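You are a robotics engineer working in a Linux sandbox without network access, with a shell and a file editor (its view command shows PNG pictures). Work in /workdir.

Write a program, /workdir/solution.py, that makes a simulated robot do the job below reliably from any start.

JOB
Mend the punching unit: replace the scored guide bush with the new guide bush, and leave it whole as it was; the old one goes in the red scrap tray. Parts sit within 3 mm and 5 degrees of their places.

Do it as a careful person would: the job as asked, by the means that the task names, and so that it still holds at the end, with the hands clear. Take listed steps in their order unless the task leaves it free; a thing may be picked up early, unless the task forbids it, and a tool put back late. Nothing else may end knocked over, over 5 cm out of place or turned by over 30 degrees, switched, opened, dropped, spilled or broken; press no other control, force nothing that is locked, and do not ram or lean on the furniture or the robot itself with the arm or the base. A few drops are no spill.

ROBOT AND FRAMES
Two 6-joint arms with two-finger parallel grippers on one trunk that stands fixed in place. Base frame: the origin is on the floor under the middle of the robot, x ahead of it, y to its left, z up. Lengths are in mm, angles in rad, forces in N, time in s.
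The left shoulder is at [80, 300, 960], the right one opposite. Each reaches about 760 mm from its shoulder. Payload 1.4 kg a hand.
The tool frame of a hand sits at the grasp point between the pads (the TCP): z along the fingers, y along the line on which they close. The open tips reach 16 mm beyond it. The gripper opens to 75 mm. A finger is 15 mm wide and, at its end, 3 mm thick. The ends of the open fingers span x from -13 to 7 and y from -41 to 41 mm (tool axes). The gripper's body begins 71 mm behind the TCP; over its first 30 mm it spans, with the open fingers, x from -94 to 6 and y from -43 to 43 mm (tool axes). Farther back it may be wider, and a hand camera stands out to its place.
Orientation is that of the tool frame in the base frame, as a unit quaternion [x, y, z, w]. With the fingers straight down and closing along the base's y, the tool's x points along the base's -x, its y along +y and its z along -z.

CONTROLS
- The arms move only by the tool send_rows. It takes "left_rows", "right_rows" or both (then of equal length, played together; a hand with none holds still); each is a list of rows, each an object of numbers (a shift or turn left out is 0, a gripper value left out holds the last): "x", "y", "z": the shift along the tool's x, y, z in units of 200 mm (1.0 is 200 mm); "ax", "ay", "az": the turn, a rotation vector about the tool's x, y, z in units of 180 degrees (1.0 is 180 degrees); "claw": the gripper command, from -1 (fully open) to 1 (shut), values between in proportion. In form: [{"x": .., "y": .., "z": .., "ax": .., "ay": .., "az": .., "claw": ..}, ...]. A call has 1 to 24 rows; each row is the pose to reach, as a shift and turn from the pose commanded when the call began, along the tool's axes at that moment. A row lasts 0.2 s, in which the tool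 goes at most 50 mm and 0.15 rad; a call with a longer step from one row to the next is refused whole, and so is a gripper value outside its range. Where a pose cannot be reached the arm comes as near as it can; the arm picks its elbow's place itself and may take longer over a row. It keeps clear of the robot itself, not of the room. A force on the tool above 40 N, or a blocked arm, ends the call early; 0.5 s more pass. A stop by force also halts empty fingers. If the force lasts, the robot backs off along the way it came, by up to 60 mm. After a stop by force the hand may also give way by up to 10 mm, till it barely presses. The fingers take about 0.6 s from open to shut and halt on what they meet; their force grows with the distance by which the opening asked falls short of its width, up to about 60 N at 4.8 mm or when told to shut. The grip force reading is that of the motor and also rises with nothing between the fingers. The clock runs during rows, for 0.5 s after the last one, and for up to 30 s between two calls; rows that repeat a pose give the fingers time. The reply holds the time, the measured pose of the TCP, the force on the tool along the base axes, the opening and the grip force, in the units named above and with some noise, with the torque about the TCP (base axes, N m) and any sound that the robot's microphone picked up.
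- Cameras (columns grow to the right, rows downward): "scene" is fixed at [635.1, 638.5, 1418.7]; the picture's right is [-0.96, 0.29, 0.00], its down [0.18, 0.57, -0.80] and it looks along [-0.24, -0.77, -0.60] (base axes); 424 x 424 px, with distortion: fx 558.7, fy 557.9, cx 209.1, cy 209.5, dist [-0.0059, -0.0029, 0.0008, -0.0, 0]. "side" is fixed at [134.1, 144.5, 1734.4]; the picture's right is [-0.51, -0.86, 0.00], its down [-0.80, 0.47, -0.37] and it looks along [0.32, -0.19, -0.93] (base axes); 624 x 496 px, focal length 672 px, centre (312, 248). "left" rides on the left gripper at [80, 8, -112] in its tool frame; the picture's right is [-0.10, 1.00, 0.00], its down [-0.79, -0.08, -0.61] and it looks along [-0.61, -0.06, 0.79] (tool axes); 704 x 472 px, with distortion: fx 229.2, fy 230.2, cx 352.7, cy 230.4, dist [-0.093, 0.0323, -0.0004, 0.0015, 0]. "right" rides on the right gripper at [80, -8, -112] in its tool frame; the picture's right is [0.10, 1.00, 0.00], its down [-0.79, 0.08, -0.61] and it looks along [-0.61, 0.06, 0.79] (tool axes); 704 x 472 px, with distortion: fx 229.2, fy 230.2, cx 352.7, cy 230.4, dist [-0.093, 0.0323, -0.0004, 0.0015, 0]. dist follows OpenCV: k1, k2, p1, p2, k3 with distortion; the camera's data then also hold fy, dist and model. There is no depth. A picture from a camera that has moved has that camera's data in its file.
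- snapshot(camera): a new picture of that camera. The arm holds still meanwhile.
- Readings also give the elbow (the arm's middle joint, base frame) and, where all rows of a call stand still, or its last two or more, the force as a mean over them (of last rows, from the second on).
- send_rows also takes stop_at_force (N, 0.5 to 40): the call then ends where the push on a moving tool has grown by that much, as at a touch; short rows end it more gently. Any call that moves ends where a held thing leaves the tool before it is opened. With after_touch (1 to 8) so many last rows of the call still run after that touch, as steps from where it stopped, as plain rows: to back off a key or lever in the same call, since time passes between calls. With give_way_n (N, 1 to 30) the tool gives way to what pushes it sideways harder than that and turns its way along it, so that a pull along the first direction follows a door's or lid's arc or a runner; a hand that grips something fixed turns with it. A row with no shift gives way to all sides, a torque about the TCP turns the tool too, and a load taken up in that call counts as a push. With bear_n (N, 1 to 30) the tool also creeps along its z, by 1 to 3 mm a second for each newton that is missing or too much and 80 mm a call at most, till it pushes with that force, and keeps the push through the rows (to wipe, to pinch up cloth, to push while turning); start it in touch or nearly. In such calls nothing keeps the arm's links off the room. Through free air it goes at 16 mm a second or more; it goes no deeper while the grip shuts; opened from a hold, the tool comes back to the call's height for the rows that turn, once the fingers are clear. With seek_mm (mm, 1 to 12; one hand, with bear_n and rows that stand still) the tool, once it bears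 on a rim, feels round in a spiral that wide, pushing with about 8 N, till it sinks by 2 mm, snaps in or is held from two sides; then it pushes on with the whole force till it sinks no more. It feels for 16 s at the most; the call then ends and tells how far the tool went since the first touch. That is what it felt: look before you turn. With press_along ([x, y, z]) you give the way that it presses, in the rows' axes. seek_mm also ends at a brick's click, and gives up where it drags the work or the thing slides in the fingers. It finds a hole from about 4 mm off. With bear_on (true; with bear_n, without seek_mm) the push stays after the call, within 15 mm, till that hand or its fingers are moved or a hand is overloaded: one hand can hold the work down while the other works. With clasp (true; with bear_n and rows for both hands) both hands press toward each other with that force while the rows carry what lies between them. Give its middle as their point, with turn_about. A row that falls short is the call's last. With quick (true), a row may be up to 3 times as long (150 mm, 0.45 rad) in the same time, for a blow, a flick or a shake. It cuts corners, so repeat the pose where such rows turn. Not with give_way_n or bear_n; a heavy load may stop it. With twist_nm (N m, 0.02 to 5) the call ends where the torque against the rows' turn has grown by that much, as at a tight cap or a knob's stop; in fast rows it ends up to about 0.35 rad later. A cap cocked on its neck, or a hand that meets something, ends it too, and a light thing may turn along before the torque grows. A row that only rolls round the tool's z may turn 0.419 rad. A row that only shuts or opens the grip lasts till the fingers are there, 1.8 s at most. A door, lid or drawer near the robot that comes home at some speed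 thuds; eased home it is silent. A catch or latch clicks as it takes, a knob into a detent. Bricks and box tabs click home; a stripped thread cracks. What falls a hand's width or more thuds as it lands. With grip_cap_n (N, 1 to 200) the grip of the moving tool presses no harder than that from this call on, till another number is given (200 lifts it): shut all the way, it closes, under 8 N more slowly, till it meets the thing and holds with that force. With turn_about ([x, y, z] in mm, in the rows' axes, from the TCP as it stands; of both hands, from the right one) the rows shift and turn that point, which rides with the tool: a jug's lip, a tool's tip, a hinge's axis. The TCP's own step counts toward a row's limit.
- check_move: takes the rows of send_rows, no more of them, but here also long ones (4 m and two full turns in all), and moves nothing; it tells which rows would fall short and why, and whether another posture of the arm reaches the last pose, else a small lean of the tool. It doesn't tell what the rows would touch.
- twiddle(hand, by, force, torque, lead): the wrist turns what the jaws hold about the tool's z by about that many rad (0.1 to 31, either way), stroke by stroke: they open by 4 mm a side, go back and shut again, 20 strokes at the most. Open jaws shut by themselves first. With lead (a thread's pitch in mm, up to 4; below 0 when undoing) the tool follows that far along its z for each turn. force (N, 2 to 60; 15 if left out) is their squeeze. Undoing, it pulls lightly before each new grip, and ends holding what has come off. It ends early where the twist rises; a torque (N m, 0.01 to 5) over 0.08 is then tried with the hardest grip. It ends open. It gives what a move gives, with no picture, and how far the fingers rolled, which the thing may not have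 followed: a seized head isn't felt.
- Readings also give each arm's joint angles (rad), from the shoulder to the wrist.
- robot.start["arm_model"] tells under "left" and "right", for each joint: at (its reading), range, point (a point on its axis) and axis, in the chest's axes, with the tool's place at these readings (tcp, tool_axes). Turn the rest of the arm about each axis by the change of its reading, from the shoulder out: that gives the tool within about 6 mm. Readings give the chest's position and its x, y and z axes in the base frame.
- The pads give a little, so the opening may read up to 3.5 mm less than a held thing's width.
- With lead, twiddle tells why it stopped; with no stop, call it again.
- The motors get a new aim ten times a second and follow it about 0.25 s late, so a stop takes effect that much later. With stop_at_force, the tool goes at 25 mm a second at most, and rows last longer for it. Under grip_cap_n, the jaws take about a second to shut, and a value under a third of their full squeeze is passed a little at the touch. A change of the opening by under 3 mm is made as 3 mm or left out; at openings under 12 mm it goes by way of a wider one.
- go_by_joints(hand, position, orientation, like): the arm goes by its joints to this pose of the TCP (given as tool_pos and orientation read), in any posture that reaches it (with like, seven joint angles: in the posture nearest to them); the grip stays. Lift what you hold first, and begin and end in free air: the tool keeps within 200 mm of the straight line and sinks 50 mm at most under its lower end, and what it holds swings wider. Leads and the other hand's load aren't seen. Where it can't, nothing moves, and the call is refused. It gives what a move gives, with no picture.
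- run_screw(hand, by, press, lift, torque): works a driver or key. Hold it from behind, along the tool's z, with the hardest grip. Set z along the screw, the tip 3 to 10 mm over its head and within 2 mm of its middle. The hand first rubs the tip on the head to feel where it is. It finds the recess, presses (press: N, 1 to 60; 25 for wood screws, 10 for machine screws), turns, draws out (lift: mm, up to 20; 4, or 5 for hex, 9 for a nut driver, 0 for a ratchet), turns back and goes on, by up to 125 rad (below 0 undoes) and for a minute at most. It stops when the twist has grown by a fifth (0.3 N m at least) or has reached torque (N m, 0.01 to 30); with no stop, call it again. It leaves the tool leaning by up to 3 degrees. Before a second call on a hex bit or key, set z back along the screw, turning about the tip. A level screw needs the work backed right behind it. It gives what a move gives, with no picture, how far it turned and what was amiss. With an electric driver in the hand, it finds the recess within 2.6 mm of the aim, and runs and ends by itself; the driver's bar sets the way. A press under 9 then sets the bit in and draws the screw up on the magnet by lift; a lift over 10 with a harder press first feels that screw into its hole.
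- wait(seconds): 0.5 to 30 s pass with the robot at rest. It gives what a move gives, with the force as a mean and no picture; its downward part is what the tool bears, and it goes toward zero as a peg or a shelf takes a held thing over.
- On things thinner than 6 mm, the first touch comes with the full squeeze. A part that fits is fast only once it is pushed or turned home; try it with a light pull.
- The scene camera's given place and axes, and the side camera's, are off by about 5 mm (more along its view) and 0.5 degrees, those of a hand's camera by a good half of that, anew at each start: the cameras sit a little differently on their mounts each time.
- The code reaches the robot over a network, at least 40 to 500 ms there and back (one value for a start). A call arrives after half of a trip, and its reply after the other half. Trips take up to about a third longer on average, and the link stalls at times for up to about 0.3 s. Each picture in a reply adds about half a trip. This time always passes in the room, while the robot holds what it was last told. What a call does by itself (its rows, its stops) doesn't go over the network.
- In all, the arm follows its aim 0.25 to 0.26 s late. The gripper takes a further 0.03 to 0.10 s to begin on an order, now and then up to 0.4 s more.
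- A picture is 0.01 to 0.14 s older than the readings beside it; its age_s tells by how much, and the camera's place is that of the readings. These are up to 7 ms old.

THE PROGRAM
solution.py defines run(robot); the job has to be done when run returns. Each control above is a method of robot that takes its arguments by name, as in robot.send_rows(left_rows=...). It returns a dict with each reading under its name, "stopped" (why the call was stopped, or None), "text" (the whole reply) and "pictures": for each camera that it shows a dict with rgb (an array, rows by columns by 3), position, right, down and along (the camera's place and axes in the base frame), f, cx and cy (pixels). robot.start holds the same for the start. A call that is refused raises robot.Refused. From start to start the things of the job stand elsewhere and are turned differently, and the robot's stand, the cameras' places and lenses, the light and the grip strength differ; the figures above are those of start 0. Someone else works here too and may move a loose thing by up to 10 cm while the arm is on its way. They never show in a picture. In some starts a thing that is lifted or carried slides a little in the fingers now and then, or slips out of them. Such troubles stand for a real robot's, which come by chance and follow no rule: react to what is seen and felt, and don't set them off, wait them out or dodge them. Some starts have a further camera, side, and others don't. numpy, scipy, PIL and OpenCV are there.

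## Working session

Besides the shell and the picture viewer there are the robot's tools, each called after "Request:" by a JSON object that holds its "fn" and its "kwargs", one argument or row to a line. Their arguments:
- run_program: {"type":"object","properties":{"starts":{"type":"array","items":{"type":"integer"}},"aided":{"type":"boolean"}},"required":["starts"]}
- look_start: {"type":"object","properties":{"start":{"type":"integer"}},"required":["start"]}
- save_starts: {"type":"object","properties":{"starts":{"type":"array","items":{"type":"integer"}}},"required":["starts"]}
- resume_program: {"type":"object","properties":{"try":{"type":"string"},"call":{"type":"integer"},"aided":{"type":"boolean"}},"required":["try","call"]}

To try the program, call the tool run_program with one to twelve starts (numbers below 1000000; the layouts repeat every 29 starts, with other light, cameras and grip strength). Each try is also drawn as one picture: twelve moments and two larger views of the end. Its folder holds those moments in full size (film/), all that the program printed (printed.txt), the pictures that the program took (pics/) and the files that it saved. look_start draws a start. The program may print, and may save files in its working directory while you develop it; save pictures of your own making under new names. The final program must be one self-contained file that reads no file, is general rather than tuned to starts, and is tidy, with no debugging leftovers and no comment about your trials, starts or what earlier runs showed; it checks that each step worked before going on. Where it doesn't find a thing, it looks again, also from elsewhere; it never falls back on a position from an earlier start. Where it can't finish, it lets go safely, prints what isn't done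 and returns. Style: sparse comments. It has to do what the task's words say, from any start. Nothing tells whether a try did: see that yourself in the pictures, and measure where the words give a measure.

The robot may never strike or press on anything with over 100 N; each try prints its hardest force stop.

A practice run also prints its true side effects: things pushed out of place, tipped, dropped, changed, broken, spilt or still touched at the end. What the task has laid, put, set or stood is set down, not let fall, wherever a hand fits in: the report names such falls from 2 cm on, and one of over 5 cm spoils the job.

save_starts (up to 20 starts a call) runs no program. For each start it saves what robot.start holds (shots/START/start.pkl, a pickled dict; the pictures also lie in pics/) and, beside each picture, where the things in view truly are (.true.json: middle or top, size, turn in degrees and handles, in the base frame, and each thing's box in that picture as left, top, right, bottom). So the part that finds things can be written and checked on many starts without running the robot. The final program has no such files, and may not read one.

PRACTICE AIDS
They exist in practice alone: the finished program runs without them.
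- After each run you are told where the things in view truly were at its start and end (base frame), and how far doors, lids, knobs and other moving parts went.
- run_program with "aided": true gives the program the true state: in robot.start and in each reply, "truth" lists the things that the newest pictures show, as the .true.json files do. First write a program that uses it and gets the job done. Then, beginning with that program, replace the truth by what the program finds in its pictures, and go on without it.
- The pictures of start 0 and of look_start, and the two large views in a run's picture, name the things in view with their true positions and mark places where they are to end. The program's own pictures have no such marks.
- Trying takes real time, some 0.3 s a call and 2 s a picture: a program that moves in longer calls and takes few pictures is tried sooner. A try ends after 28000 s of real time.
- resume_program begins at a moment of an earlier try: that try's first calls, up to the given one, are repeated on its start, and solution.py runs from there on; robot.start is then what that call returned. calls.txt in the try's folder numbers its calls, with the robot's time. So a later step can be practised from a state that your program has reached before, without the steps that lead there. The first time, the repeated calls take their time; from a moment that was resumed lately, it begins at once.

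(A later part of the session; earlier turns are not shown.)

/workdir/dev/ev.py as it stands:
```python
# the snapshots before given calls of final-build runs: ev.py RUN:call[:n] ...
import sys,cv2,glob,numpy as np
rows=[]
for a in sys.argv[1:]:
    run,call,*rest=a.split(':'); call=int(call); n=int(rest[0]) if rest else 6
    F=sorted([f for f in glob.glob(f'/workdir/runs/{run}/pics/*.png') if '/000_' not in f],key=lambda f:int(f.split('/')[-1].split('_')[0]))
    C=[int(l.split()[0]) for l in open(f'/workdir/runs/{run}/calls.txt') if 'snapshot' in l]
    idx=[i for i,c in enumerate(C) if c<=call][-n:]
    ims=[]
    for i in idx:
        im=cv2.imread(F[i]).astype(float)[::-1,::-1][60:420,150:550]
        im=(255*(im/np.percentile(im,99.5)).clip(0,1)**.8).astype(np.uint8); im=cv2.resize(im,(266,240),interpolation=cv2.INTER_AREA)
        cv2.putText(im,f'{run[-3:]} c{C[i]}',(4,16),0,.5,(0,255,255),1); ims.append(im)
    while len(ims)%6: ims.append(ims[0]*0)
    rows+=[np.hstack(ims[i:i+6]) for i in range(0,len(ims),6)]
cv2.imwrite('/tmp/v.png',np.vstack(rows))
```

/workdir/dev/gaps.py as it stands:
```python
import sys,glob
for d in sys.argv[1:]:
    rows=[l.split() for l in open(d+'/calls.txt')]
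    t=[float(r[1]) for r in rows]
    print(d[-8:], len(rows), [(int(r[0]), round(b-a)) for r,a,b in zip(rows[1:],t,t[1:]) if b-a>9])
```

Request:
{"fn": "run_program", "kwargs": {
  "starts": [168,169,170,171,172,173,174,175,176,177,178,179]
}}

```text
start 168: the program ran to its end; ended at 532 s after 377 calls; force stops 0; side effects: none; picture: runs/063_start168/film.png
truly, at the start (base frame, mm): guide bush middle [404.0, -158.0, 767.0], turned 174.0 degrees; stripper spring middle [483.0, -122.0, 849.0], turned -90.0 degrees; spring collar middle [483.0, -122.0, 871.0], turned -90.0 degrees; headed punch middle [483.0, -122.0, 838.0], turned -90.0 degrees; scored guide bush middle [483.0, -122.0, 811.0], turned -90.0 degrees; red scrap tray top [473.0, 100.0, 744.0], turned -90.0 degrees; tool block middle [463.0, -215.0, 755.0], turned -90.0 degrees; punching unit frame middle [483.0, -66.0, 781.0], turned -90.0 degrees; scrap tray middle [473.0, 100.0, 754.0], turned -90.0 degrees; green plug gauge middle [449.0, 253.0, 773.0], turned -90.0 degrees; blue plug gauge middle [425.0, 297.0, 773.0], turned -90.0 degrees; red plug gauge middle [497.0, 253.0, 773.0], turned -90.0 degrees; white plug gauge middle [473.0, 297.0, 773.0], turned -90.0 degrees; gauge block middle [473.0, 275.0, 751.0], turned -90.0 degrees; yellow plug gauge middle [521.0, 297.0, 773.0], turned -90.0 degrees; leaflet middle [665.0, -18.0, 873.0], turned -92.0 degrees
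truly, at the end (base frame, mm): guide bush middle [483.0, -122.0, 811.0], turned 176.0 degrees; stripper spring middle [482.0, -122.0, 849.0], turned -86.0 degrees; spring collar middle [482.0, -122.0, 871.0], turned -89.0 degrees; headed punch middle [482.0, -122.0, 838.0], turned -83.0 degrees; scored guide bush middle [443.0, 83.0, 771.0], turned -67.0 degrees; red scrap tray top [473.0, 100.0, 744.0], turned -90.0 degrees; tool block middle [463.0, -215.0, 755.0], turned -90.0 degrees; blue plug gauge middle [425.0, 297.0, 773.0], turned -90.0 degrees; punching unit frame middle [483.0, -67.0, 781.0], turned -90.0 degrees; green plug gauge middle [449.0, 253.0, 773.0], turned -90.0 degrees; white plug gauge middle [473.0, 297.0, 773.0], turned -90.0 degrees; red plug gauge middle [497.0, 253.0, 773.0], turned -90.0 degrees; gauge block middle [473.0, 275.0, 751.0], turned -90.0 degrees; yellow plug gauge middle [521.0, 297.0, 773.0], turned -90.0 degrees; stamped bracket middle [417.0, 470.0, 751.0], turned -90.0 degrees; leaflet middle [665.0, -18.0, 873.0], turned -92.0 degrees

start 169: the program ran to its end; ended at 446 s after 287 calls; force stops 0; side effects: none; picture: runs/063_start169/film.png
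truly, at the start (base frame, mm): guide bush middle [439.0, -325.0, 767.0], turned 14.0 degrees; stripper spring middle [483.0, -122.0, 849.0], turned -90.0 degrees; spring collar middle [483.0, -122.0, 871.0], turned -90.0 degrees; headed punch middle [483.0, -122.0, 838.0], turned -90.0 degrees; scored guide bush middle [483.0, -122.0, 811.0], turned -90.0 degrees; red scrap tray top [473.0, 100.0, 744.0], turned -90.0 degrees; tool block middle [463.0, -215.0, 755.0], turned -90.0 degrees; punching unit frame middle [483.0, -66.0, 781.0], turned -90.0 degrees; scrap tray middle [473.0, 100.0, 754.0], turned -90.0 degrees; green plug gauge middle [449.0, 253.0, 773.0], turned -90.0 degrees; blue plug gauge middle [425.0, 297.0, 773.0], turned -90.0 degrees; red plug gauge middle [497.0, 253.0, 773.0], turned -90.0 degrees; white plug gauge middle [473.0, 297.0, 773.0], turned -90.0 degrees; gauge block middle [473.0, 275.0, 751.0], turned -90.0 degrees; yellow plug gauge middle [521.0, 297.0, 773.0], turned -90.0 degrees; leaflet middle [675.0, 4.0, 873.0], turned -92.0 degrees
truly, at the end (base frame, mm): guide bush middle [483.0, -122.0, 811.0], turned 40.0 degrees; stripper spring middle [482.0, -122.0, 849.0], turned -86.0 degrees; spring collar middle [482.0, -122.0, 871.0], turned -89.0 degrees; headed punch middle [483.0, -122.0, 838.0], turned -85.0 degrees; scored guide bush middle [443.0, 83.0, 771.0], turned -61.0 degrees; red scrap tray top [473.0, 100.0, 744.0], turned -90.0 degrees; tool block middle [463.0, -215.0, 755.0], turned -90.0 degrees; blue plug gauge middle [425.0, 297.0, 773.0], turned -90.0 degrees; punching unit frame middle [483.0, -66.0, 781.0], turned -90.0 degrees; green plug gauge middle [449.0, 253.0, 773.0], turned -90.0 degrees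; white plug gauge middle [473.0, 297.0, 773.0], turned -90.0 degrees; red plug gauge middle [497.0, 253.0, 773.0], turned -90.0 degrees; gauge block middle [473.0, 275.0, 751.0], turned -90.0 degrees; yellow plug gauge middle [521.0, 297.0, 773.0], turned -90.0 degrees; stamped bracket middle [417.0, 470.0, 751.0], turned -90.0 degrees; scrap tray middle [473.0, 100.0, 754.0], turned -90.0 degrees

start 170: the program ran to its end; ended at 709 s after 414 calls; force stops 0; side effects: none; picture: runs/063_start170/film.png
truly, at the start (base frame, mm): guide bush middle [417.0, -249.0, 767.0], turned 159.0 degrees; stripper spring middle [483.0, -122.0, 849.0], turned -90.0 degrees; spring collar middle [483.0, -122.0, 871.0], turned -90.0 degrees; headed punch middle [483.0, -122.0, 838.0], turned -90.0 degrees; scored guide bush middle [483.0, -122.0, 811.0], turned -90.0 degrees; red scrap tray top [473.0, 100.0, 744.0], turned -90.0 degrees; tool block middle [493.0, -249.0, 755.0], turned -96.0 degrees; scrap tray middle [473.0, 100.0, 754.0], turned -90.0 degrees; punching unit frame middle [483.0, -66.0, 781.0], turned -90.0 degrees; green plug gauge middle [449.0, 253.0, 773.0], turned -90.0 degrees; blue plug gauge middle [425.0, 297.0, 773.0], turned -90.0 degrees; red plug gauge middle [497.0, 253.0, 773.0], turned -90.0 degrees; white plug gauge middle [473.0, 297.0, 773.0], turned -90.0 degrees; gauge block middle [473.0, 275.0, 751.0], turned -90.0 degrees; yellow plug gauge middle [521.0, 297.0, 773.0], turned -90.0 degrees
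truly, at the end (base frame, mm): guide bush middle [483.0, -122.0, 811.0], turned 130.0 degrees; stripper spring middle [482.0, -122.0, 849.0], turned 166.0 degrees; spring collar middle [482.0, -123.0, 871.0], turned -67.0 degrees; headed punch middle [482.0, -122.0, 838.0], turned -62.0 degrees; scored guide bush middle [441.0, 83.0, 771.0], turned -59.0 degrees; red scrap tray top [473.0, 100.0, 744.0], turned -90.0 degrees; blue plug gauge middle [425.0, 297.0, 773.0], turned -90.0 degrees; punching unit frame middle [483.0, -67.0, 781.0], turned -90.0 degrees; green plug gauge middle [449.0, 253.0, 773.0], turned -90.0 degrees; tool block middle [493.0, -249.0, 755.0], turned -96.0 degrees; white plug gauge middle [473.0, 297.0, 773.0], turned -90.0 degrees; red plug gauge middle [497.0, 253.0, 773.0], turned -90.0 degrees; gauge block middle [473.0, 275.0, 751.0], turned -90.0 degrees; yellow plug gauge middle [521.0, 297.0, 773.0], turned -90.0 degrees; stamped bracket middle [417.0, 470.0, 751.0], turned -90.0 degrees; leaflet middle [691.0, -82.0, 873.0], turned -90.0 degrees

start 171: the program ran to its end; ended at 404 s after 307 calls; force stops 0; side effects: none; picture: runs/063_start171/film.png
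truly, at the start (base frame, mm): guide bush middle [415.0, -130.0, 767.0], turned 41.0 degrees; stripper spring middle [483.0, -122.0, 849.0], turned -90.0 degrees; spring collar middle [483.0, -122.0, 871.0], turned -90.0 degrees; headed punch middle [483.0, -122.0, 838.0], turned -90.0 degrees; scored guide bush middle [483.0, -122.0, 811.0], turned -90.0 degrees; red scrap tray top [473.0, 100.0, 744.0], turned -90.0 degrees; tool block middle [463.0, -215.0, 755.0], turned -90.0 degrees; punching unit frame middle [483.0, -66.0, 781.0], turned -90.0 degrees; scrap tray middle [473.0, 100.0, 754.0], turned -90.0 degrees; green plug gauge middle [449.0, 253.0, 773.0], turned -90.0 degrees; blue plug gauge middle [425.0, 297.0, 773.0], turned -90.0 degrees; red plug gauge middle [497.0, 253.0, 773.0], turned -90.0 degrees; white plug gauge middle [473.0, 297.0, 773.0], turned -90.0 degrees; gauge block middle [473.0, 275.0, 751.0], turned -90.0 degrees; yellow plug gauge middle [521.0, 297.0, 773.0], turned -90.0 degrees; leaflet middle [689.0, -121.0, 873.0], turned -88.0 degrees
truly, at the end (base frame, mm): guide bush middle [483.0, -122.0, 811.0], turned 54.0 degrees; stripper spring middle [482.0, -123.0, 850.0], turned -85.0 degrees; spring collar middle [482.0, -122.0, 872.0], turned -88.0 degrees; headed punch middle [482.0, -122.0, 839.0], turned -92.0 degrees; scored guide bush middle [443.0, 79.0, 771.0], turned -66.0 degrees; red scrap tray top [473.0, 100.0, 744.0], turned -90.0 degrees; blue plug gauge middle [425.0, 297.0, 773.0], turned -90.0 degrees; tool block middle [463.0, -215.0, 755.0], turned -90.0 degrees; punching unit frame middle [483.0, -67.0, 781.0], turned -90.0 degrees; green plug gauge middle [449.0, 253.0, 773.0], turned -90.0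 degrees; white plug gauge middle [473.0, 297.0, 773.0], turned -90.0 degrees; red plug gauge middle [497.0, 253.0, 773.0], turned -90.0 degrees; gauge block middle [473.0, 275.0, 751.0], turned -90.0 degrees; yellow plug gauge middle [521.0, 297.0, 773.0], turned -90.0 degrees; stamped bracket middle [417.0, 470.0, 751.0], turned -90.0 degrees; leaflet middle [689.0, -121.0, 873.0], turned -88.0 degrees

start 172: the program ran to its end; ended at 592 s after 351 calls; force stops 0; side effects: none; picture: runs/063_start172/film.png
truly, at the start (base frame, mm): guide bush middle [527.0, 255.0, 767.0], turned -63.0 degrees; stripper spring middle [463.0, 220.0, 849.0], turned -45.0 degrees; spring collar middle [463.0, 220.0, 871.0], turned -45.0 degrees; headed punch middle [463.0, 220.0, 838.0], turned -45.0 degrees; scored guide bush middle [463.0, 220.0, 811.0], turned -45.0 degrees; red scrap tray top [299.0, 370.0, 744.0], turned -45.0 degrees; scrap tray middle [299.0, 370.0, 754.0], turned -45.0 degrees; green plug gauge middle [174.0, 461.0, 773.0], turned -45.0 degrees; door middle [228.0, -511.0, 999.0], turned to 0.0 degrees (shut 0.0, open 100.0); red plug gauge middle [208.0, 495.0, 773.0], turned -45.0 degrees; punching unit frame middle [424.0, 259.0, 781.0], turned -45.0 degrees; blue plug gauge middle [126.0, 475.0, 773.0], turned -45.0 degrees; white plug gauge middle [160.0, 509.0, 773.0], turned -45.0 degrees; gauge block middle [175.0, 494.0, 751.0], turned -45.0 degrees; yellow plug gauge middle [194.0, 543.0, 773.0], turned -45.0 degrees; tool block middle [515.0, 140.0, 755.0], turned -45.0 degrees
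truly, at the end (base frame, mm): guide bush middle [463.0, 220.0, 811.0], turned -89.0 degrees; stripper spring middle [462.0, 219.0, 850.0], turned -46.0 degrees; spring collar middle [462.0, 220.0, 872.0], turned -46.0 degrees; headed punch middle [463.0, 220.0, 839.0], turned -44.0 degrees; scored guide bush middle [261.0, 361.0, 771.0], turned -19.0 degrees; red scrap tray top [299.0, 370.0, 744.0], turned -45.0 degrees; door middle [228.0, -511.0, 999.0], turned to 0.0 degrees (shut 0.0, open 100.0); punching unit frame middle [424.0, 259.0, 781.0], turned -45.0 degrees; scrap tray middle [299.0, 370.0, 754.0], turned -45.0 degrees; tool block middle [515.0, 140.0, 755.0], turned -45.0 degrees; green plug gauge middle [174.0, 461.0, 773.0], turned -45.0 degrees; leaflet middle [619.0, 355.0, 873.0], turned -45.0 degrees; red plug gauge middle [208.0, 495.0, 773.0], turned -45.0 degrees; blue plug gauge middle [126.0, 475.0, 773.0], turned -45.0 degrees; white plug gauge middle [160.0, 509.0, 773.0], turned -45.0 degrees; gauge block middle [175.0, 494.0, 751.0], turned -45.0 degrees
truly, parts that move: door turns from 0 (shut) to 100 (open) degrees: 0 at the start, 0 to 0 on the way, 0 at the end

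start 173: the program ran to its end; ended at 471 s after 307 calls; force stops 0; side effects: none; picture: runs/063_start173/film.png
truly, at the start (base frame, mm): guide bush middle [363.0, -137.0, 767.0], turned 87.0 degrees; stripper spring middle [483.0, -122.0, 849.0], turned -90.0 degrees; spring collar middle [483.0, -122.0, 871.0], turned -90.0 degrees; headed punch middle [483.0, -122.0, 838.0], turned -90.0 degrees; scored guide bush middle [483.0, -122.0, 811.0], turned -90.0 degrees; red scrap tray top [473.0, 100.0, 744.0], turned -90.0 degrees; tool block middle [463.0, -215.0, 755.0], turned -90.0 degrees; punching unit frame middle [483.0, -66.0, 781.0], turned -90.0 degrees; scrap tray middle [473.0, 100.0, 754.0], turned -90.0 degrees; green plug gauge middle [449.0, 253.0, 773.0], turned -90.0 degrees; blue plug gauge middle [425.0, 297.0, 773.0], turned -90.0 degrees; red plug gauge middle [497.0, 253.0, 773.0], turned -90.0 degrees; white plug gauge middle [473.0, 297.0, 773.0], turned -90.0 degrees; gauge block middle [473.0, 275.0, 751.0], turned -90.0 degrees; yellow plug gauge middle [521.0, 297.0, 773.0], turned -90.0 degrees; leaflet middle [674.0, -21.0, 873.0], turned -94.0 degrees
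truly, at the end (base frame, mm): guide bush middle [482.0, -122.0, 812.0], turned 78.0 degrees; stripper spring middle [482.0, -123.0, 849.0], turned -85.0 degrees; spring collar middle [482.0, -122.0, 871.0], turned -89.0 degrees; headed punch middle [482.0, -122.0, 838.0], turned -92.0 degrees; scored guide bush middle [442.0, 81.0, 771.0], turned -62.0 degrees; red scrap tray top [473.0, 100.0, 744.0], turned -90.0 degrees; blue plug gauge middle [425.0, 297.0, 773.0], turned -90.0 degrees; tool block middle [462.0, -215.0, 755.0], turned -90.0 degrees; punching unit frame middle [483.0, -67.0, 781.0], turned -90.0 degrees; green plug gauge middle [449.0, 253.0, 773.0], turned -90.0 degrees; white plug gauge middle [473.0, 297.0, 773.0], turned -90.0 degrees; red plug gauge middle [497.0, 253.0, 773.0], turned -90.0 degrees; gauge block middle [473.0, 275.0, 751.0], turned -90.0 degrees; yellow plug gauge middle [521.0, 297.0, 773.0], turned -90.0 degrees; stamped bracket middle [417.0, 470.0, 751.0], turned -90.0 degrees; scrap tray middle [473.0, 100.0, 754.0], turned -90.0 degrees

start 174: the program ran to its end; ended at 412 s after 300 calls; force stops 0; side effects: none; picture: runs/063_start174/film.png
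truly, at the start (base frame, mm): guide bush middle [415.0, -159.0, 767.0], turned -17.0 degrees; stripper spring middle [483.0, -122.0, 849.0], turned -90.0 degrees; spring collar middle [483.0, -122.0, 871.0], turned -90.0 degrees; headed punch middle [483.0, -122.0, 838.0], turned -90.0 degrees; scored guide bush middle [483.0, -122.0, 811.0], turned -90.0 degrees; red scrap tray top [473.0, 100.0, 744.0], turned -90.0 degrees; tool block middle [463.0, -215.0, 755.0], turned -90.0 degrees; punching unit frame middle [483.0, -66.0, 781.0], turned -90.0 degrees; scrap tray middle [473.0, 100.0, 754.0], turned -90.0 degrees; green plug gauge middle [449.0, 253.0, 773.0], turned -90.0 degrees; blue plug gauge middle [425.0, 297.0, 773.0], turned -90.0 degrees; red plug gauge middle [497.0, 253.0, 773.0], turned -90.0 degrees; white plug gauge middle [473.0, 297.0, 773.0], turned -90.0 degrees; gauge block middle [473.0, 275.0, 751.0], turned -90.0 degrees; leaflet middle [678.0, -166.0, 873.0], turned -92.0 degrees; yellow plug gauge middle [521.0, 297.0, 773.0], turned -90.0 degrees
truly, at the end (base frame, mm): guide bush middle [483.0, -122.0, 811.0], turned -20.0 degrees; stripper spring middle [482.0, -123.0, 849.0], turned -91.0 degrees; spring collar middle [482.0, -123.0, 871.0], turned -87.0 degrees; headed punch middle [482.0, -123.0, 838.0], turned -92.0 degrees; scored guide bush middle [443.0, 79.0, 771.0], turned -68.0 degrees; red scrap tray top [473.0, 100.0, 744.0], turned -90.0 degrees; tool block middle [462.0, -215.0, 755.0], turned -90.0 degrees; punching unit frame middle [483.0, -67.0, 781.0], turned -90.0 degrees; blue plug gauge middle [425.0, 297.0, 773.0], turned -90.0 degrees; green plug gauge middle [449.0, 253.0, 773.0], turned -90.0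 degrees; white plug gauge middle [473.0, 297.0, 773.0], turned -90.0 degrees; red plug gauge middle [497.0, 253.0, 773.0], turned -90.0 degrees; gauge block middle [473.0, 275.0, 751.0], turned -90.0 degrees; yellow plug gauge middle [521.0, 297.0, 773.0], turned -90.0 degrees; stamped bracket middle [417.0, 470.0, 751.0], turned -90.0 degrees; leaflet middle [678.0, -166.0, 873.0], turned -92.0 degrees

start 175: the program ran to its end; ended at 687 s after 314 calls; force stops 0; side effects: none; picture: runs/063_start175/film.png
truly, at the start (base frame, mm): guide bush middle [489.0, -293.0, 767.0], turned -157.0 degrees; stripper spring middle [483.0, -122.0, 849.0], turned -90.0 degrees; spring collar middle [483.0, -122.0, 871.0], turned -90.0 degrees; headed punch middle [483.0, -122.0, 838.0], turned -90.0 degrees; scored guide bush middle [483.0, -122.0, 811.0], turned -90.0 degrees; red scrap tray top [473.0, 100.0, 744.0], turned -90.0 degrees; blue plug gauge middle [425.0, 297.0, 773.0], turned -90.0 degrees; green plug gauge middle [449.0, 253.0, 773.0], turned -90.0 degrees; white plug gauge middle [473.0, 297.0, 773.0], turned -90.0 degrees; red plug gauge middle [497.0, 253.0, 773.0], turned -90.0 degrees; tool block middle [463.0, -215.0, 755.0], turned -90.0 degrees; gauge block middle [473.0, 275.0, 751.0], turned -90.0 degrees; yellow plug gauge middle [521.0, 297.0, 773.0], turned -90.0 degrees; stamped bracket middle [417.0, 470.0, 751.0], turned -90.0 degrees; punching unit frame middle [483.0, -66.0, 781.0], turned -90.0 degrees; scrap tray middle [473.0, 100.0, 754.0], turned -90.0 degrees
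truly, at the end (base frame, mm): guide bush middle [483.0, -123.0, 811.0], turned -134.0 degrees; stripper spring middle [483.0, -123.0, 850.0], turned -86.0 degrees; spring collar middle [496.0, -214.0, 775.0], turned -100.0 degrees; headed punch middle [496.0, -214.0, 798.0], turned -102.0 degrees; scored guide bush middle [439.0, 80.0, 771.0], turned -125.0 degrees; red scrap tray top [473.0, 100.0, 744.0], turned -90.0 degrees; leaflet middle [680.0, -69.0, 873.0], turned -86.0 degrees; punching unit frame middle [483.0, -67.0, 781.0], turned -90.0 degrees; tool block middle [463.0, -215.0, 755.0], turned -90.0 degrees; blue plug gauge middle [425.0, 297.0, 773.0], turned -90.0 degrees; green plug gauge middle [449.0, 253.0, 773.0], turned -90.0 degrees; white plug gauge middle [473.0, 297.0, 773.0], turned -90.0 degrees; scrap tray middle [473.0, 100.0, 754.0], turned -90.0 degrees; red plug gauge middle [497.0, 253.0, 773.0], turned -90.0 degrees; gauge block middle [473.0, 275.0, 751.0], turned -90.0 degrees; yellow plug gauge middle [521.0, 297.0, 773.0], turned -90.0 degrees
Trouble: the punch was not found again
Not done: put back the punch and its collar

start 176: the program ran to its end; ended at 387 s after 311 calls; force stops 0; side effects: none; picture: runs/063_start176/film.png
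truly, at the start (base frame, mm): guide bush middle [429.0, -355.0, 767.0], turned -9.0 degrees; stripper spring middle [483.0, -172.0, 849.0], turned -90.0 degrees; spring collar middle [483.0, -172.0, 871.0], turned -90.0 degrees; headed punch middle [483.0, -172.0, 838.0], turned -90.0 degrees; scored guide bush middle [483.0, -172.0, 811.0], turned -90.0 degrees; red scrap tray top [473.0, 50.0, 744.0], turned -90.0 degrees; blue plug gauge middle [425.0, 247.0, 773.0], turned -90.0 degrees; green plug gauge middle [449.0, 203.0, 773.0], turned -90.0 degrees; white plug gauge middle [473.0, 247.0, 773.0], turned -90.0 degrees; red plug gauge middle [497.0, 203.0, 773.0], turned -90.0 degrees; stamped bracket middle [417.0, 420.0, 751.0], turned -90.0 degrees; tool block middle [463.0, -265.0, 755.0], turned -90.0 degrees; gauge block middle [473.0, 225.0, 751.0], turned -90.0 degrees; yellow plug gauge middle [521.0, 247.0, 773.0], turned -90.0 degrees; punching unit frame middle [483.0, -116.0, 781.0], turned -90.0 degrees; scrap tray middle [473.0, 50.0, 754.0], turned -90.0 degrees
truly, at the end (base frame, mm): guide bush middle [483.0, -172.0, 812.0], turned 14.0 degrees; stripper spring middle [483.0, -172.0, 849.0], turned -89.0 degrees; spring collar middle [482.0, -172.0, 871.0], turned -89.0 degrees; headed punch middle [482.0, -172.0, 838.0], turned -88.0 degrees; scored guide bush middle [443.0, 32.0, 771.0], turned -65.0 degrees; red scrap tray top [473.0, 50.0, 744.0], turned -90.0 degrees; punching unit frame middle [483.0, -117.0, 781.0], turned -90.0 degrees; tool block middle [463.0, -265.0, 755.0], turned -90.0 degrees; blue plug gauge middle [425.0, 247.0, 773.0], turned -90.0 degrees; green plug gauge middle [449.0, 203.0, 773.0], turned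 -90.0 degrees; white plug gauge middle [473.0, 247.0, 773.0], turned -90.0 degrees; stamped bracket middle [417.0, 420.0, 751.0], turned -90.0 degrees; red plug gauge middle [497.0, 203.0, 773.0], turned -90.0 degrees; gauge block middle [473.0, 225.0, 751.0], turned -90.0 degrees; yellow plug gauge middle [521.0, 247.0, 773.0], turned -90.0 degrees; leaflet middle [657.0, -200.0, 873.0], turned -90.0 degrees

start 177: the program ran to its end; ended at 660 s after 369 calls; force stops 0; side effects: none; picture: runs/063_start177/film.png
truly, at the start (base frame, mm): guide bush middle [549.0, -209.0, 767.0], turned 80.0 degrees; stripper spring middle [483.0, -122.0, 849.0], turned -90.0 degrees; spring collar middle [483.0, -122.0, 871.0], turned -90.0 degrees; headed punch middle [483.0, -122.0, 838.0], turned -90.0 degrees; scored guide bush middle [483.0, -122.0, 811.0], turned -90.0 degrees; red scrap tray top [473.0, 100.0, 744.0], turned -90.0 degrees; tool block middle [463.0, -215.0, 755.0], turned -90.0 degrees; punching unit frame middle [483.0, -66.0, 781.0], turned -90.0 degrees; scrap tray middle [473.0, 100.0, 754.0], turned -90.0 degrees; green plug gauge middle [449.0, 253.0, 773.0], turned -90.0 degrees; blue plug gauge middle [425.0, 297.0, 773.0], turned -90.0 degrees; red plug gauge middle [497.0, 253.0, 773.0], turned -90.0 degrees; white plug gauge middle [473.0, 297.0, 773.0], turned -90.0 degrees; gauge block middle [473.0, 275.0, 751.0], turned -90.0 degrees; yellow plug gauge middle [521.0, 297.0, 773.0], turned -90.0 degrees; leaflet middle [695.0, -80.0, 873.0], turned -91.0 degrees
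truly, at the end (base frame, mm): guide bush middle [482.0, -122.0, 811.0], turned 74.0 degrees; stripper spring middle [482.0, -123.0, 849.0], turned -88.0 degrees; spring collar middle [481.0, -122.0, 871.0], turned -89.0 degrees; headed punch middle [482.0, -122.0, 838.0], turned -93.0 degrees; scored guide bush middle [469.0, 107.0, 760.0], turned -44.0 degrees; red scrap tray top [473.0, 100.0, 744.0], turned -90.0 degrees; tool block middle [463.0, -215.0, 755.0], turned -90.0 degrees; punching unit frame middle [483.0, -67.0, 781.0], turned -90.0 degrees; blue plug gauge middle [425.0, 297.0, 773.0], turned -90.0 degrees; green plug gauge middle [449.0, 253.0, 773.0], turned -90.0 degrees; white plug gauge middle [473.0, 297.0, 773.0], turned -90.0 degrees; red plug gauge middle [497.0, 253.0, 773.0], turned -90.0 degrees; gauge block middle [473.0, 275.0, 751.0], turned -90.0 degrees; yellow plug gauge middle [521.0, 297.0, 773.0], turned -90.0 degrees; stamped bracket middle [417.0, 470.0, 751.0], turned -90.0 degrees; leaflet middle [695.0, -80.0, 873.0], turned -91.0 degrees

start 178: the program ran to its end; ended at 393 s after 300 calls; force stops 0; side effects: none; picture: runs/063_start178/film.png
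truly, at the start (base frame, mm): guide bush middle [417.0, -252.0, 767.0], turned -29.0 degrees; stripper spring middle [483.0, -122.0, 849.0], turned -90.0 degrees; spring collar middle [483.0, -122.0, 871.0], turned -90.0 degrees; headed punch middle [483.0, -122.0, 838.0], turned -90.0 degrees; scored guide bush middle [483.0, -122.0, 811.0], turned -90.0 degrees; red scrap tray top [473.0, 100.0, 744.0], turned -90.0 degrees; punching unit frame middle [483.0, -66.0, 781.0], turned -90.0 degrees; tool block middle [491.0, -246.0, 755.0], turned -77.0 degrees; scrap tray middle [473.0, 100.0, 754.0], turned -90.0 degrees; green plug gauge middle [449.0, 253.0, 773.0], turned -90.0 degrees; blue plug gauge middle [425.0, 297.0, 773.0], turned -90.0 degrees; red plug gauge middle [497.0, 253.0, 773.0], turned -90.0 degrees; white plug gauge middle [473.0, 297.0, 773.0], turned -90.0 degrees; gauge block middle [473.0, 275.0, 751.0], turned -90.0 degrees; yellow plug gauge middle [521.0, 297.0, 773.0], turned -90.0 degrees; leaflet middle [678.0, -111.0, 873.0], turned -91.0 degrees
truly, at the end (base frame, mm): guide bush middle [483.0, -122.0, 811.0], turned -24.0 degrees; stripper spring middle [483.0, -123.0, 849.0], turned -88.0 degrees; spring collar middle [483.0, -122.0, 871.0], turned -89.0 degrees; headed punch middle [483.0, -122.0, 838.0], turned -89.0 degrees; scored guide bush middle [439.0, 78.0, 771.0], turned -61.0 degrees; red scrap tray top [473.0, 100.0, 744.0], turned -90.0 degrees; punching unit frame middle [483.0, -66.0, 781.0], turned -90.0 degrees; blue plug gauge middle [425.0, 297.0, 773.0], turned -90.0 degrees; tool block middle [491.0, -246.0, 755.0], turned -77.0 degrees; green plug gauge middle [449.0, 253.0, 773.0], turned -90.0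 degrees; white plug gauge middle [473.0, 297.0, 773.0], turned -90.0 degrees; red plug gauge middle [497.0, 253.0, 773.0], turned -90.0 degrees; gauge block middle [473.0, 275.0, 751.0], turned -90.0 degrees; yellow plug gauge middle [521.0, 297.0, 773.0], turned -90.0 degrees; stamped bracket middle [417.0, 470.0, 751.0], turned -90.0 degrees; leaflet middle [678.0, -111.0, 873.0], turned -91.0 degrees

start 179: the program ran to its end; ended at 793 s after 419 calls; force stops 0; side effects: none; picture: runs/063_start179/film.png
truly, at the start (base frame, mm): guide bush middle [421.0, -134.0, 767.0], turned 1.0 degrees; stripper spring middle [483.0, -122.0, 849.0], turned -90.0 degrees; spring collar middle [483.0, -122.0, 871.0], turned -90.0 degrees; headed punch middle [483.0, -122.0, 838.0], turned -90.0 degrees; scored guide bush middle [483.0, -122.0, 811.0], turned -90.0 degrees; red scrap tray top [473.0, 100.0, 744.0], turned -90.0 degrees; tool block middle [463.0, -215.0, 755.0], turned -90.0 degrees; punching unit frame middle [483.0, -66.0, 781.0], turned -90.0 degrees; scrap tray middle [473.0, 100.0, 754.0], turned -90.0 degrees; green plug gauge middle [449.0, 253.0, 773.0], turned -90.0 degrees; blue plug gauge middle [425.0, 297.0, 773.0], turned -90.0 degrees; red plug gauge middle [497.0, 253.0, 773.0], turned -90.0 degrees; white plug gauge middle [473.0, 297.0, 773.0], turned -90.0 degrees; gauge block middle [473.0, 275.0, 751.0], turned -90.0 degrees; yellow plug gauge middle [521.0, 297.0, 773.0], turned -90.0 degrees; leaflet middle [658.0, -99.0, 873.0], turned -89.0 degrees
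truly, at the end (base frame, mm): guide bush middle [483.0, -122.0, 811.0], turned 54.0 degrees; stripper spring middle [483.0, -122.0, 849.0], turned -89.0 degrees; spring collar middle [496.0, -215.0, 775.0], turned -94.0 degrees; headed punch middle [496.0, -215.0, 798.0], turned -100.0 degrees; scored guide bush middle [441.0, 81.0, 771.0], turned -62.0 degrees; red scrap tray top [473.0, 100.0, 744.0], turned -90.0 degrees; tool block middle [463.0, -215.0, 755.0], turned -90.0 degrees; leaflet middle [658.0, -99.0, 873.0], turned -89.0 degrees; punching unit frame middle [483.0, -67.0, 781.0], turned -90.0 degrees; blue plug gauge middle [425.0, 297.0, 773.0], turned -90.0 degrees; green plug gauge middle [449.0, 253.0, 773.0], turned -90.0 degrees; white plug gauge middle [473.0, 297.0, 773.0], turned -90.0 degrees; red plug gauge middle [497.0, 253.0, 773.0], turned -90.0 degrees; gauge block middle [473.0, 275.0, 751.0], turned -90.0 degrees; yellow plug gauge middle [521.0, 297.0, 773.0], turned -90.0 degrees; stamped bracket middle [417.0, 470.0, 751.0], turned -90.0 degrees
Trouble: the punch lies where it can't be gripped
Not done: put back the punch and its collar
```

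```bash
cd /workdir; python3 dev/gaps.py runs/063*; python3 - <<'E'
for run in ('063_start175','063_start179'):
    C=[l.split()[0] for l in open(f'/workdir/runs/{run}/calls.txt') if 'snapshot' in l]
    print(run,[int(c) for i,c in enumerate(C)][-40:])
E
```

```text
start168 377 [(4, 12), (5, 15), (7, 10)]
start169 287 [(4, 13), (5, 14), (7, 10)]
start170 414 [(4, 9), (5, 10), (31, 32), (106, 18), (146, 17), (229, 33), (257, 33)]
start171 307 [(4, 11), (5, 12), (7, 11)]
start172 351 [(4, 19), (5, 21)]
start173 307 [(4, 10), (5, 11), (7, 11)]
start174 300 [(4, 10), (5, 12), (7, 10)]
start175 314 [(4, 9), (5, 14), (7, 10), (133, 33), (285, 33), (291, 33), (297, 35), (306, 34), (313, 32)]
start176 311 [(4, 12), (5, 16), (7, 10)]
start177 369 [(4, 10), (5, 10), (7, 10), (138, 33), (140, 12), (175, 34)]
start178 300 [(4, 10), (5, 16), (7, 10)]
start179 419 [(4, 10), (5, 12), (147, 33), (182, 32), (384, 33), (390, 32), (396, 35), (405, 34), (412, 34)]
063_start175 [162, 165, 167, 174, 176, 179, 183, 187, 208, 211, 214, 217, 219, 226, 228, 231, 234, 238, 258, 261, 264, 267, 273, 275, 280, 282, 284, 286, 288, 290, 292, 294, 296, 298, 300, 303, 305, 307, 309, 312]
063_start179 [271, 273, 277, 297, 301, 304, 307, 309, 315, 317, 320, 322, 326, 347, 350, 353, 356, 361, 363, 369, 371, 379, 381, 383, 385, 387, 389, 391, 393, 395, 397, 399, 402, 404, 406, 408, 411, 413, 415, 417]
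```

```bash
cd /workdir && python3 dev/ev.py 063_start175:290:12 063_start179:389:12
```

```text
(no output)
```

View /tmp/v.png

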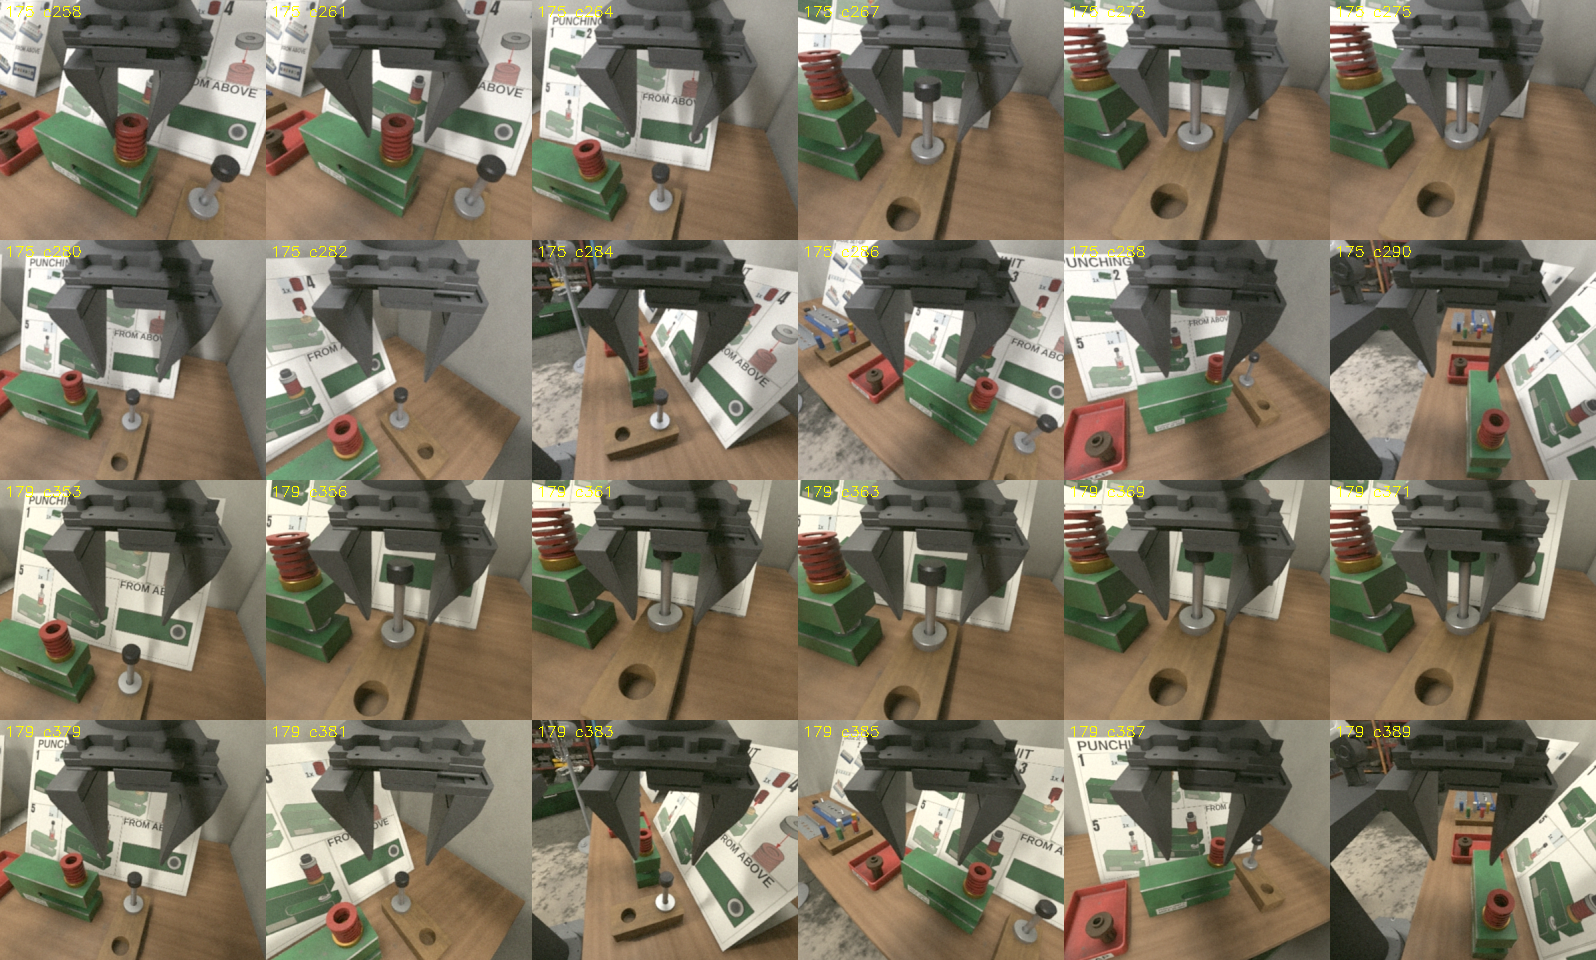

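```bash
cd /workdir && cat dev/pc.py; echo ------; cat dev/mkr.py; echo ------; cat dev/tape.py; echo ------; cat dev/build.py; echo -----; cat dev/ed.py; echo -----; cat dev/xq.py; echo ----; cat dev/xd.py; cat runs/063_start175/pics/280_right.json 2>/dev/null || ls runs/063_start175/pics | tail
```

```text
exec(open('/workdir/dev/pc0.py').read())
out={}
for run,_ in CASES[int(sys.argv[1])::2]:
    vs=getcase(run)
    for gi,g in enumerate((vs[:3],vs[3:6])):
        if not g: continue
        c=dict(vs=[v[0] for v in g],part='punch'); F,part,views,target=setup(c); T=g[-1][1]; tr=toW(T,'headed punch')[0]
        t=time.time(); m,R,p=seek_fallen(views,BARE_PUNCH,DARK+GREY,target,lambda P:F.ground(P,part,-2),part.home+np.arange(0,56,2)[:,None]*Z)
        N=[n for v in views for n in v[0].log['notes'] if n[0]=='any']
        b=lambda N: max([(round(n[2]+n[3],2),n[2],n[3]) for n in N],default='')
        out[run,gi]=(m,R,p,c,T); R,p,_=seek_collar(views,R,p); ct=(toW(T,'spring collar')[0]-p)
        print(run[2:],gi,int(np.abs(tr-target)[:2].max()),round(m,2),round(np.degrees(np.arccos(R[2,2]))),T['headed punch'].get('tilt'),'err',(p+52*R[:,2]-tr).round(),'good',b([n for n in N if norm(n[4]-tr)<9]),'bad',b([n for n in N if norm(n[4]-tr)>=9]),views[-1][0].log['notes'][-1][1:],round(ct@R[:,2]-5) if norm(np.cross(ct,R[:,2]))<12 else None,flush=True)
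pickle.dump(out,open('/tmp/pc%s.pkl'%sys.argv[1],'wb'))
------
# usage: mkr.py tail RUN:call ...   -> dev/xr.py, built into solution.py
exec(open('/workdir/dev/lib.py').read())
import os
tab={}
for a in sys.argv[2:]:
    run,n=a.split(':'); calls=[l for l in load(run) if l[0] in('send','look')]
    if n=='d':
        k=0
        for l in load(run):
            k+=l[0] in('send','look')
            if l[0]=='drop' and l[1]=='punch': break
        n=k+(run[:3]<'037' and run[:3]=='035')+(run[:3]>='037')
    n=int(n); l=calls[n-1]; assert l[0]=='send'
    tab[tuple(l[2]['right_tool_pos']+l[2]['left_tool_pos'])]=(run,n); print(run,n)
open('/workdir/dev/xr.py','w').write(f'''

TAB={tab}
def run(robot):
    robot = Tape(robot); here = vec(*robot.start['right_tool_pos'], *robot.start['left_tool_pos'])
    job = restore(robot, *TAB[min(TAB, key=lambda k: norm(vec(*k) - here))]); job.hand.held = job.hand.held if job.hand.gap > 5 else None
    h = job.hand; h.aim = h.goal = h.q; h.take(robot.robot.go_by_joints(hand=h.side, position=h.p.tolist(), orientation=Rotation.from_matrix(h.R).as_quat().tolist())); h.lead = h.lead * 0
    try:
{open('/workdir/dev/'+sys.argv[1]).read()}
        print('OK')
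    except Trouble as t:
        print('Trouble', t)
    finally:
        pickle.dump(LOG, open('log.pkl', 'wb')); robot.save()
''')
os.system('python3 /workdir/dev/build.py dev xr')
------


SHAPES={k:v for k,v in globals().items() if isinstance(v,(Round,Box))}
def freeze(job):
    if job is None or job.hand is None: return None
    name={id(v):k for k,v in SHAPES.items()}
    def th(t): d=dict(t.__dict__); d['shape']=name.get(id(t.shape)) or t.shape.waist-5; d['whole']=name[id(t.whole)]; del d['home'],d['hue']; return d
    def ha(h):
        d={k:v for k,v in h.__dict__.items() if k not in('robot','things','arm')}
        d['held']=h.held and job.things.index(h.held); d['mount']=dict(h.mount.__dict__); return d
    return pickle.dumps(([th(t) for t in job.things],[ha(h) for h in job.hands],job.hands.index(job.hand)))
def restore(robot,run,n):
    start,calls,states=pickle.load(open(f'/workdir/runs/{run}/tape.pkl','rb'))
    robot.start=start; job=Job(robot); robot.job=job
    things,hands,k=pickle.loads(states[n])
    for t,d in zip(job.things,things): d.pop('hue',0); w=d.pop('whole',None); t.whole=SHAPES[w] if w else t.whole; t.__dict__.update(d); t.shape=SHAPES[d['shape']] if isinstance(d['shape'],str) else punch_shape(d['shape'])
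    for h,d in zip(job.hands,hands):
        h.mount.__dict__.update(d.pop('mount')); h.__dict__.update(d); h.held=None if d['held'] is None else job.things[d['held']]
    job.hand=job.hands[k]
    return job
DROPS,SEED={},0
class Tape:
    def __init__(self,robot):
        self.robot,self.calls,self.states,self.job=robot,[],[],None
        self.start,self.Refused=robot.start,robot.Refused
    def __getattr__(self,name):
        def call(**kw):
            self.states.append(freeze(self.job))
            if name=='send_rows': self.spoil(kw,sys._getframe(1))
            r=getattr(self.robot,name)(**kw)
            self.calls.append(name); return r
        return call
    def spoil(self,kw,f):
        part=self.job and self.job.hand and self.job.hand.held
        if not part or DROPS.get(part.name,0)<=0: return
        if not hasattr(Tape,'rng'): Tape.rng=np.random.default_rng(int(self.start['pictures']['scene']['rgb'].astype(int).sum())+SEED)
        names=[]; g=f
        while g: names.append(g.f_code.co_name); g=g.f_back
        rows=next(iter(kw.values()))
        if 'travel' not in names or 'lay' in names or Tape.rng.random()>(.15 if 'rise' in names else len(rows)/13): return
        k=int(Tape.rng.integers(0,min(11 if part.name=='punch' else 16,len(rows)))); DROPS[part.name]-=1
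        rows[k]['claw']=float(1-(part.width+9)/37.5); del rows[k+3:]
        self.job.hand.aim=self.job.hand.goal=f.f_locals['fine'][f.f_locals['i']+len(rows)-1]
        rows+=[dict(rows[-1],claw=c) for c in (rows[k]['claw'],1.,1.,1.,1.)]
    def save(self):
        self.states.append(freeze(self.job)); pickle.dump((self.start,self.calls,self.states),open('tape.pkl','wb'))
------
import sys,re
parts=['p1_core','p2_shapes','p3_hand','p4_job']
if sys.argv[1]!='final': parts=parts+['tape']+sys.argv[2:]
s=''.join(open(f'/workdir/dev/{p}.py').read() for p in parts)
if sys.argv[1]=='final':
    s=''.join(l for l in s.splitlines(True) if not l.rstrip().endswith('#D'))
    s=re.sub(r'\n{4,}','\n\n\n',s)
open('/workdir/solution.py','w').write(s); compile(s,'solution.py','exec'); print(len(s.splitlines()),'lines')
-----
def sub(f,a,b,n=1):
    f='/workdir/dev/'+{'1':'p1_core','2':'p2_shapes','3':'p3_hand','4':'p4_job'}.get(f,f)+'.py'
    s=open(f).read(); assert s.count(a)==n,(f,a,s.count(a)); open(f,'w').write(s.replace(a,b))
-----


def run(robot):
    robot = Tape(robot); job = Job(robot)
    try:
        job.find_unit(); job.find(job.new, job.block, job.tray)
        DROPS.update({'punch': 1})
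        job.see_to(job.punch, job.park_punch, job.is_parked)
        print('parked', job.punch.upright())
        if job.punch.upright(): DROPS.update({'punch': 1})
        job.see_to(job.punch, job.refit_punch, is_home)
        print('OK')
    except Trouble as t:
        print('Trouble', t)
    finally:
        pickle.dump(LOG, open('log.pkl', 'wb')); robot.save()
----
DROPS.update({'spring':1,'scored bush':1,'new bush':1})
344_right.json
344_right.png
346_right.json
346_right.png
349_right.json
349_right.png
351_right.json
351_right.png
354_right.json
354_right.png
```

```bash
cd /workdir && cat dev/pc0.py; echo -----; cat dev/lib.py; echo ----; cat runs/063_start175/pics/354_right.json; echo; grep -n "#D" dev/p*.py | cut -c1-220
```

```text
exec(open('/workdir/dev/sf.py').read().split("if __name__")[0])
CASES=[('035_start%d'%s,None) for s in (1,2,5,6,7,12,13,20)]+[('036_start41',None),('034_start14',None),('041_start7',None),('037_start12',None),('037_start6',None),('037_start7',None),('042_start13',None)]
def getcase(run):
    L=load(run); T={}; vs=[]; on=False; k=-1
    for l in L:
        if l[0]=='drop' and l[1]=='punch': on=True
        if l[0]=='look':
            T=truth(l,T); k+=1; on=on or run=='041_start7' and k>22 or run=='042_start13'
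            if on and l[1] in('views','recover') and l[4]['share']>.62: vs.append((l,dict(T)))
    return vs
-----
import sys,pickle,time,glob
exec(''.join(open(f'/workdir/dev/{p}.py').read() for p in ('p1_core','p2_shapes','p3_hand')))
np.set_printoptions(precision=1,suppress=True,linewidth=200)
def load(run):
    return pickle.load(open(f'/workdir/runs/{run}/log.pkl','rb'))
def looks(run): return [l for l in load(run) if l[0]=='look']
def picture(l):
    d=l[4]; pic=Picture(l[2]['pictures'][d['side']]); pic.R,pic.t,pic.tcp,pic.axes,pic.eye=d['R'],d['t'],d['tcp'],d['axes'],d['eye']; pic.gap=d['gap']; return pic
def truth(l,known=None):
    T=dict(known or {}); T.update({t['name']:t for t in l[2].get('truth',[])}); return T
def toW(T,name):
    fr=T['punching unit frame']; yaw=rad(fr['yaw']+90); O=vec(*fr['centre'])-turn(yaw)@vec(0,55.5,41)
    return turn(-yaw)@(vec(*T[name]['centre'])-O),rad(T[name]['yaw']-fr['yaw'])
def crop(pic,C,w,S=400,label='',marks=()):
    c=pic.project(C); k=S/w*((C-pic.t)@pic.R[:,2])/230
    M=np.array([[-k,0,S/2+k*c[0]],[0,-k,S/2+k*c[1]]])
    a=cv2.warpAffine(pic.img,M,(S,S),flags=cv2.INTER_CUBIC); a=(255*(a.clip(0,255)/max(1,np.percentile(a,99.7))).clip(0,1)**0.8).astype(np.uint8).copy()
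    for P in marks:
        for u in pic.project(P)@M[:,:2].T+M[:,2]: cv2.circle(a,(int(u[0]),int(u[1])),1,(0,255,255),-1)
    cv2.putText(a,label,(4,16),0,.5,(0,255,255),1); return a
def sheet(ims,n=4):
    while len(ims)%n: ims.append(ims[0]*0)
    cv2.imwrite('/tmp/v.png',np.vstack([np.hstack(ims[i:i+n]) for i in range(0,len(ims),n)])[...,::-1])
----
{"position": [533.5, -228.9, 1000.2], "right": [-0.9635, 0.1531, -0.2197], "down": [-0.1127, 0.5127, 0.8511], "along": [0.2429, 0.8448, -0.4767], "f": 229.2, "cx": 352.7, "cy": 230.4, "fy": 230.2, "dist": [-0.093, 0.0323, -0.0004, 0.0015, 0], "model": "radial", "age_s": 0.05}
dev/p1_core.py:4:import pickle, sys  #D
dev/p2_shapes.py:233:        fit.score = score  #D
dev/p2_shapes.py:267:        pic.log['notes'].append(('seek', round(score, 2), round(fit.share, 2), fit.count, fit.p.round(1)))  #D
dev/p2_shapes.py:356:        pic.log['notes'].append(('any', round(np.degrees(np.arccos(R[2, 2]))), round(float(total[0] / max(total[2], 1.4)) + 0.1 * likely, 2), round(float(total[1] / max(total[2], 1.4)), 2), p + R[:, 
dev/p2_shapes.py:370:    views[-1][0].log['notes'].append(('collar', round(score.max(), 2), offsets[k], i))  #D
dev/p2_shapes.py:393:    pic.log['notes'].append(('along', round(score, 2), round((place - p) @ R[:, 2], 1)))  #D
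dev/p3_hand.py:3:LOG = []  #D
dev/p3_hand.py:66:        LOG.append(('mount', self.side, fit.p, rotvec(fit.R), fit.share))  #D
dev/p3_hand.py:69:        self.reply = reply  #D
dev/p3_hand.py:137:            LOG.append(('send', self.side, reply, p, R, self.pose(), {}, len(rows), self.trim.copy()))  #D
dev/p3_hand.py:144:                LOG.append(('drop', part.name, part.p))  #D
dev/p3_hand.py:296:        pic.raw = raw  #D
dev/p3_hand.py:335:        self.note(pic, next(f for f in (sys._getframe(i).f_code.co_name for i in range(1, 7)) if f not in ('look', 'watch', 'view', '<genexpr>')), fit); pic.log['surprise'] = fit.x @ np.linalg.solve(co
dev/p3_hand.py:338:    def note(self, pic, tag, fit=None):  #D
dev/p3_hand.py:339:        pic.log = dict(R=pic.R, t=pic.t, tcp=pic.tcp, axes=pic.axes, share=fit.share if fit else 0, count=fit.count if fit else 0, state=self.state.copy(), p=pic.read[0], Rr=pic.read[1], gap=self.gap, 
dev/p3_hand.py:340:        LOG.append(('look', tag, pic.raw, self.reply, pic.log))  #D
dev/p4_job.py:54:        robot.job = self  #D
dev/p4_job.py:72:                hand.note(pic, 'lookout')  #D
dev/p4_job.py:135:            pic.log['notes'].append(('height', round(fit.share, 2), fit.p - part.p))  #D
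dev/p4_job.py:180:            LOG.append(('found', part.name, part.p - (85 - 5) * Z * (part.shape.waist == 5), part.R[:, 2], part.shape.waist))  #D
dev/p4_job.py:195:        LOG.append(('found', part.name, p, R[:, 2], part.shape.waist))  #D
dev/p4_job.py:297:            LOG.append(('miss', part.name, k, miss))  #D
dev/p4_job.py:339:        LOG.append(('plan', part.name, min(plans)))  #D
dev/p4_job.py:352:        pic.log['notes'].append(('held', round(fit.share, 2), fit.count, (fit.p - part.p).round(1), np.degrees(fit.x[3:]).round(1)))  #D
dev/p4_job.py:357:            pic.log['notes'].append(('slid', round(other.share, 2), other.count, (other.p - part.p).round(1), np.degrees(rotvec(other.R @ part.R.T)).round(1)))  #D
dev/p4_job.py:470:        LOG.append(('turn', part.name, round(best[0]), grip.at, grip.width, round(np.degrees(grip.heading - hand.heading(part.p))), round(np.degrees(grip.pitch)), site, round(np.degrees(bearing(np.cross
dev/p4_job.py:523:            LOG.append(('rub', k, (hand.foot() - mouth) @ axes))  #D
dev/p4_job.py:541:            LOG.append(('wring', k, hand.foot(), force))  #D
dev/p4_job.py:718:                LOG.append(('astray', str(failure)))  #D
dev/p4_job.py:757:    robot = Tape(robot)  #D
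dev/p4_job.py:764:    finally:  #D
dev/p4_job.py:765:        pickle.dump(LOG, open('log.pkl', 'wb')); robot.save()  #D
```

Request:
{"fn": "save_starts", "kwargs": {
  "starts": [175,179,170,177]
}}

```text
shots/175: start.pkl, pics/000_scene.true.json, pics/000_right.true.json, pics/000_left.true.json, pics/000_side.true.json
shots/179: start.pkl, pics/000_scene.true.json, pics/000_right.true.json, pics/000_left.true.json, pics/000_side.true.json
shots/170: start.pkl, pics/000_scene.true.json, pics/000_right.true.json, pics/000_left.true.json, pics/000_side.true.json
shots/177: start.pkl, pics/000_scene.true.json, pics/000_right.true.json, pics/000_left.true.json, pics/000_side.true.json
```

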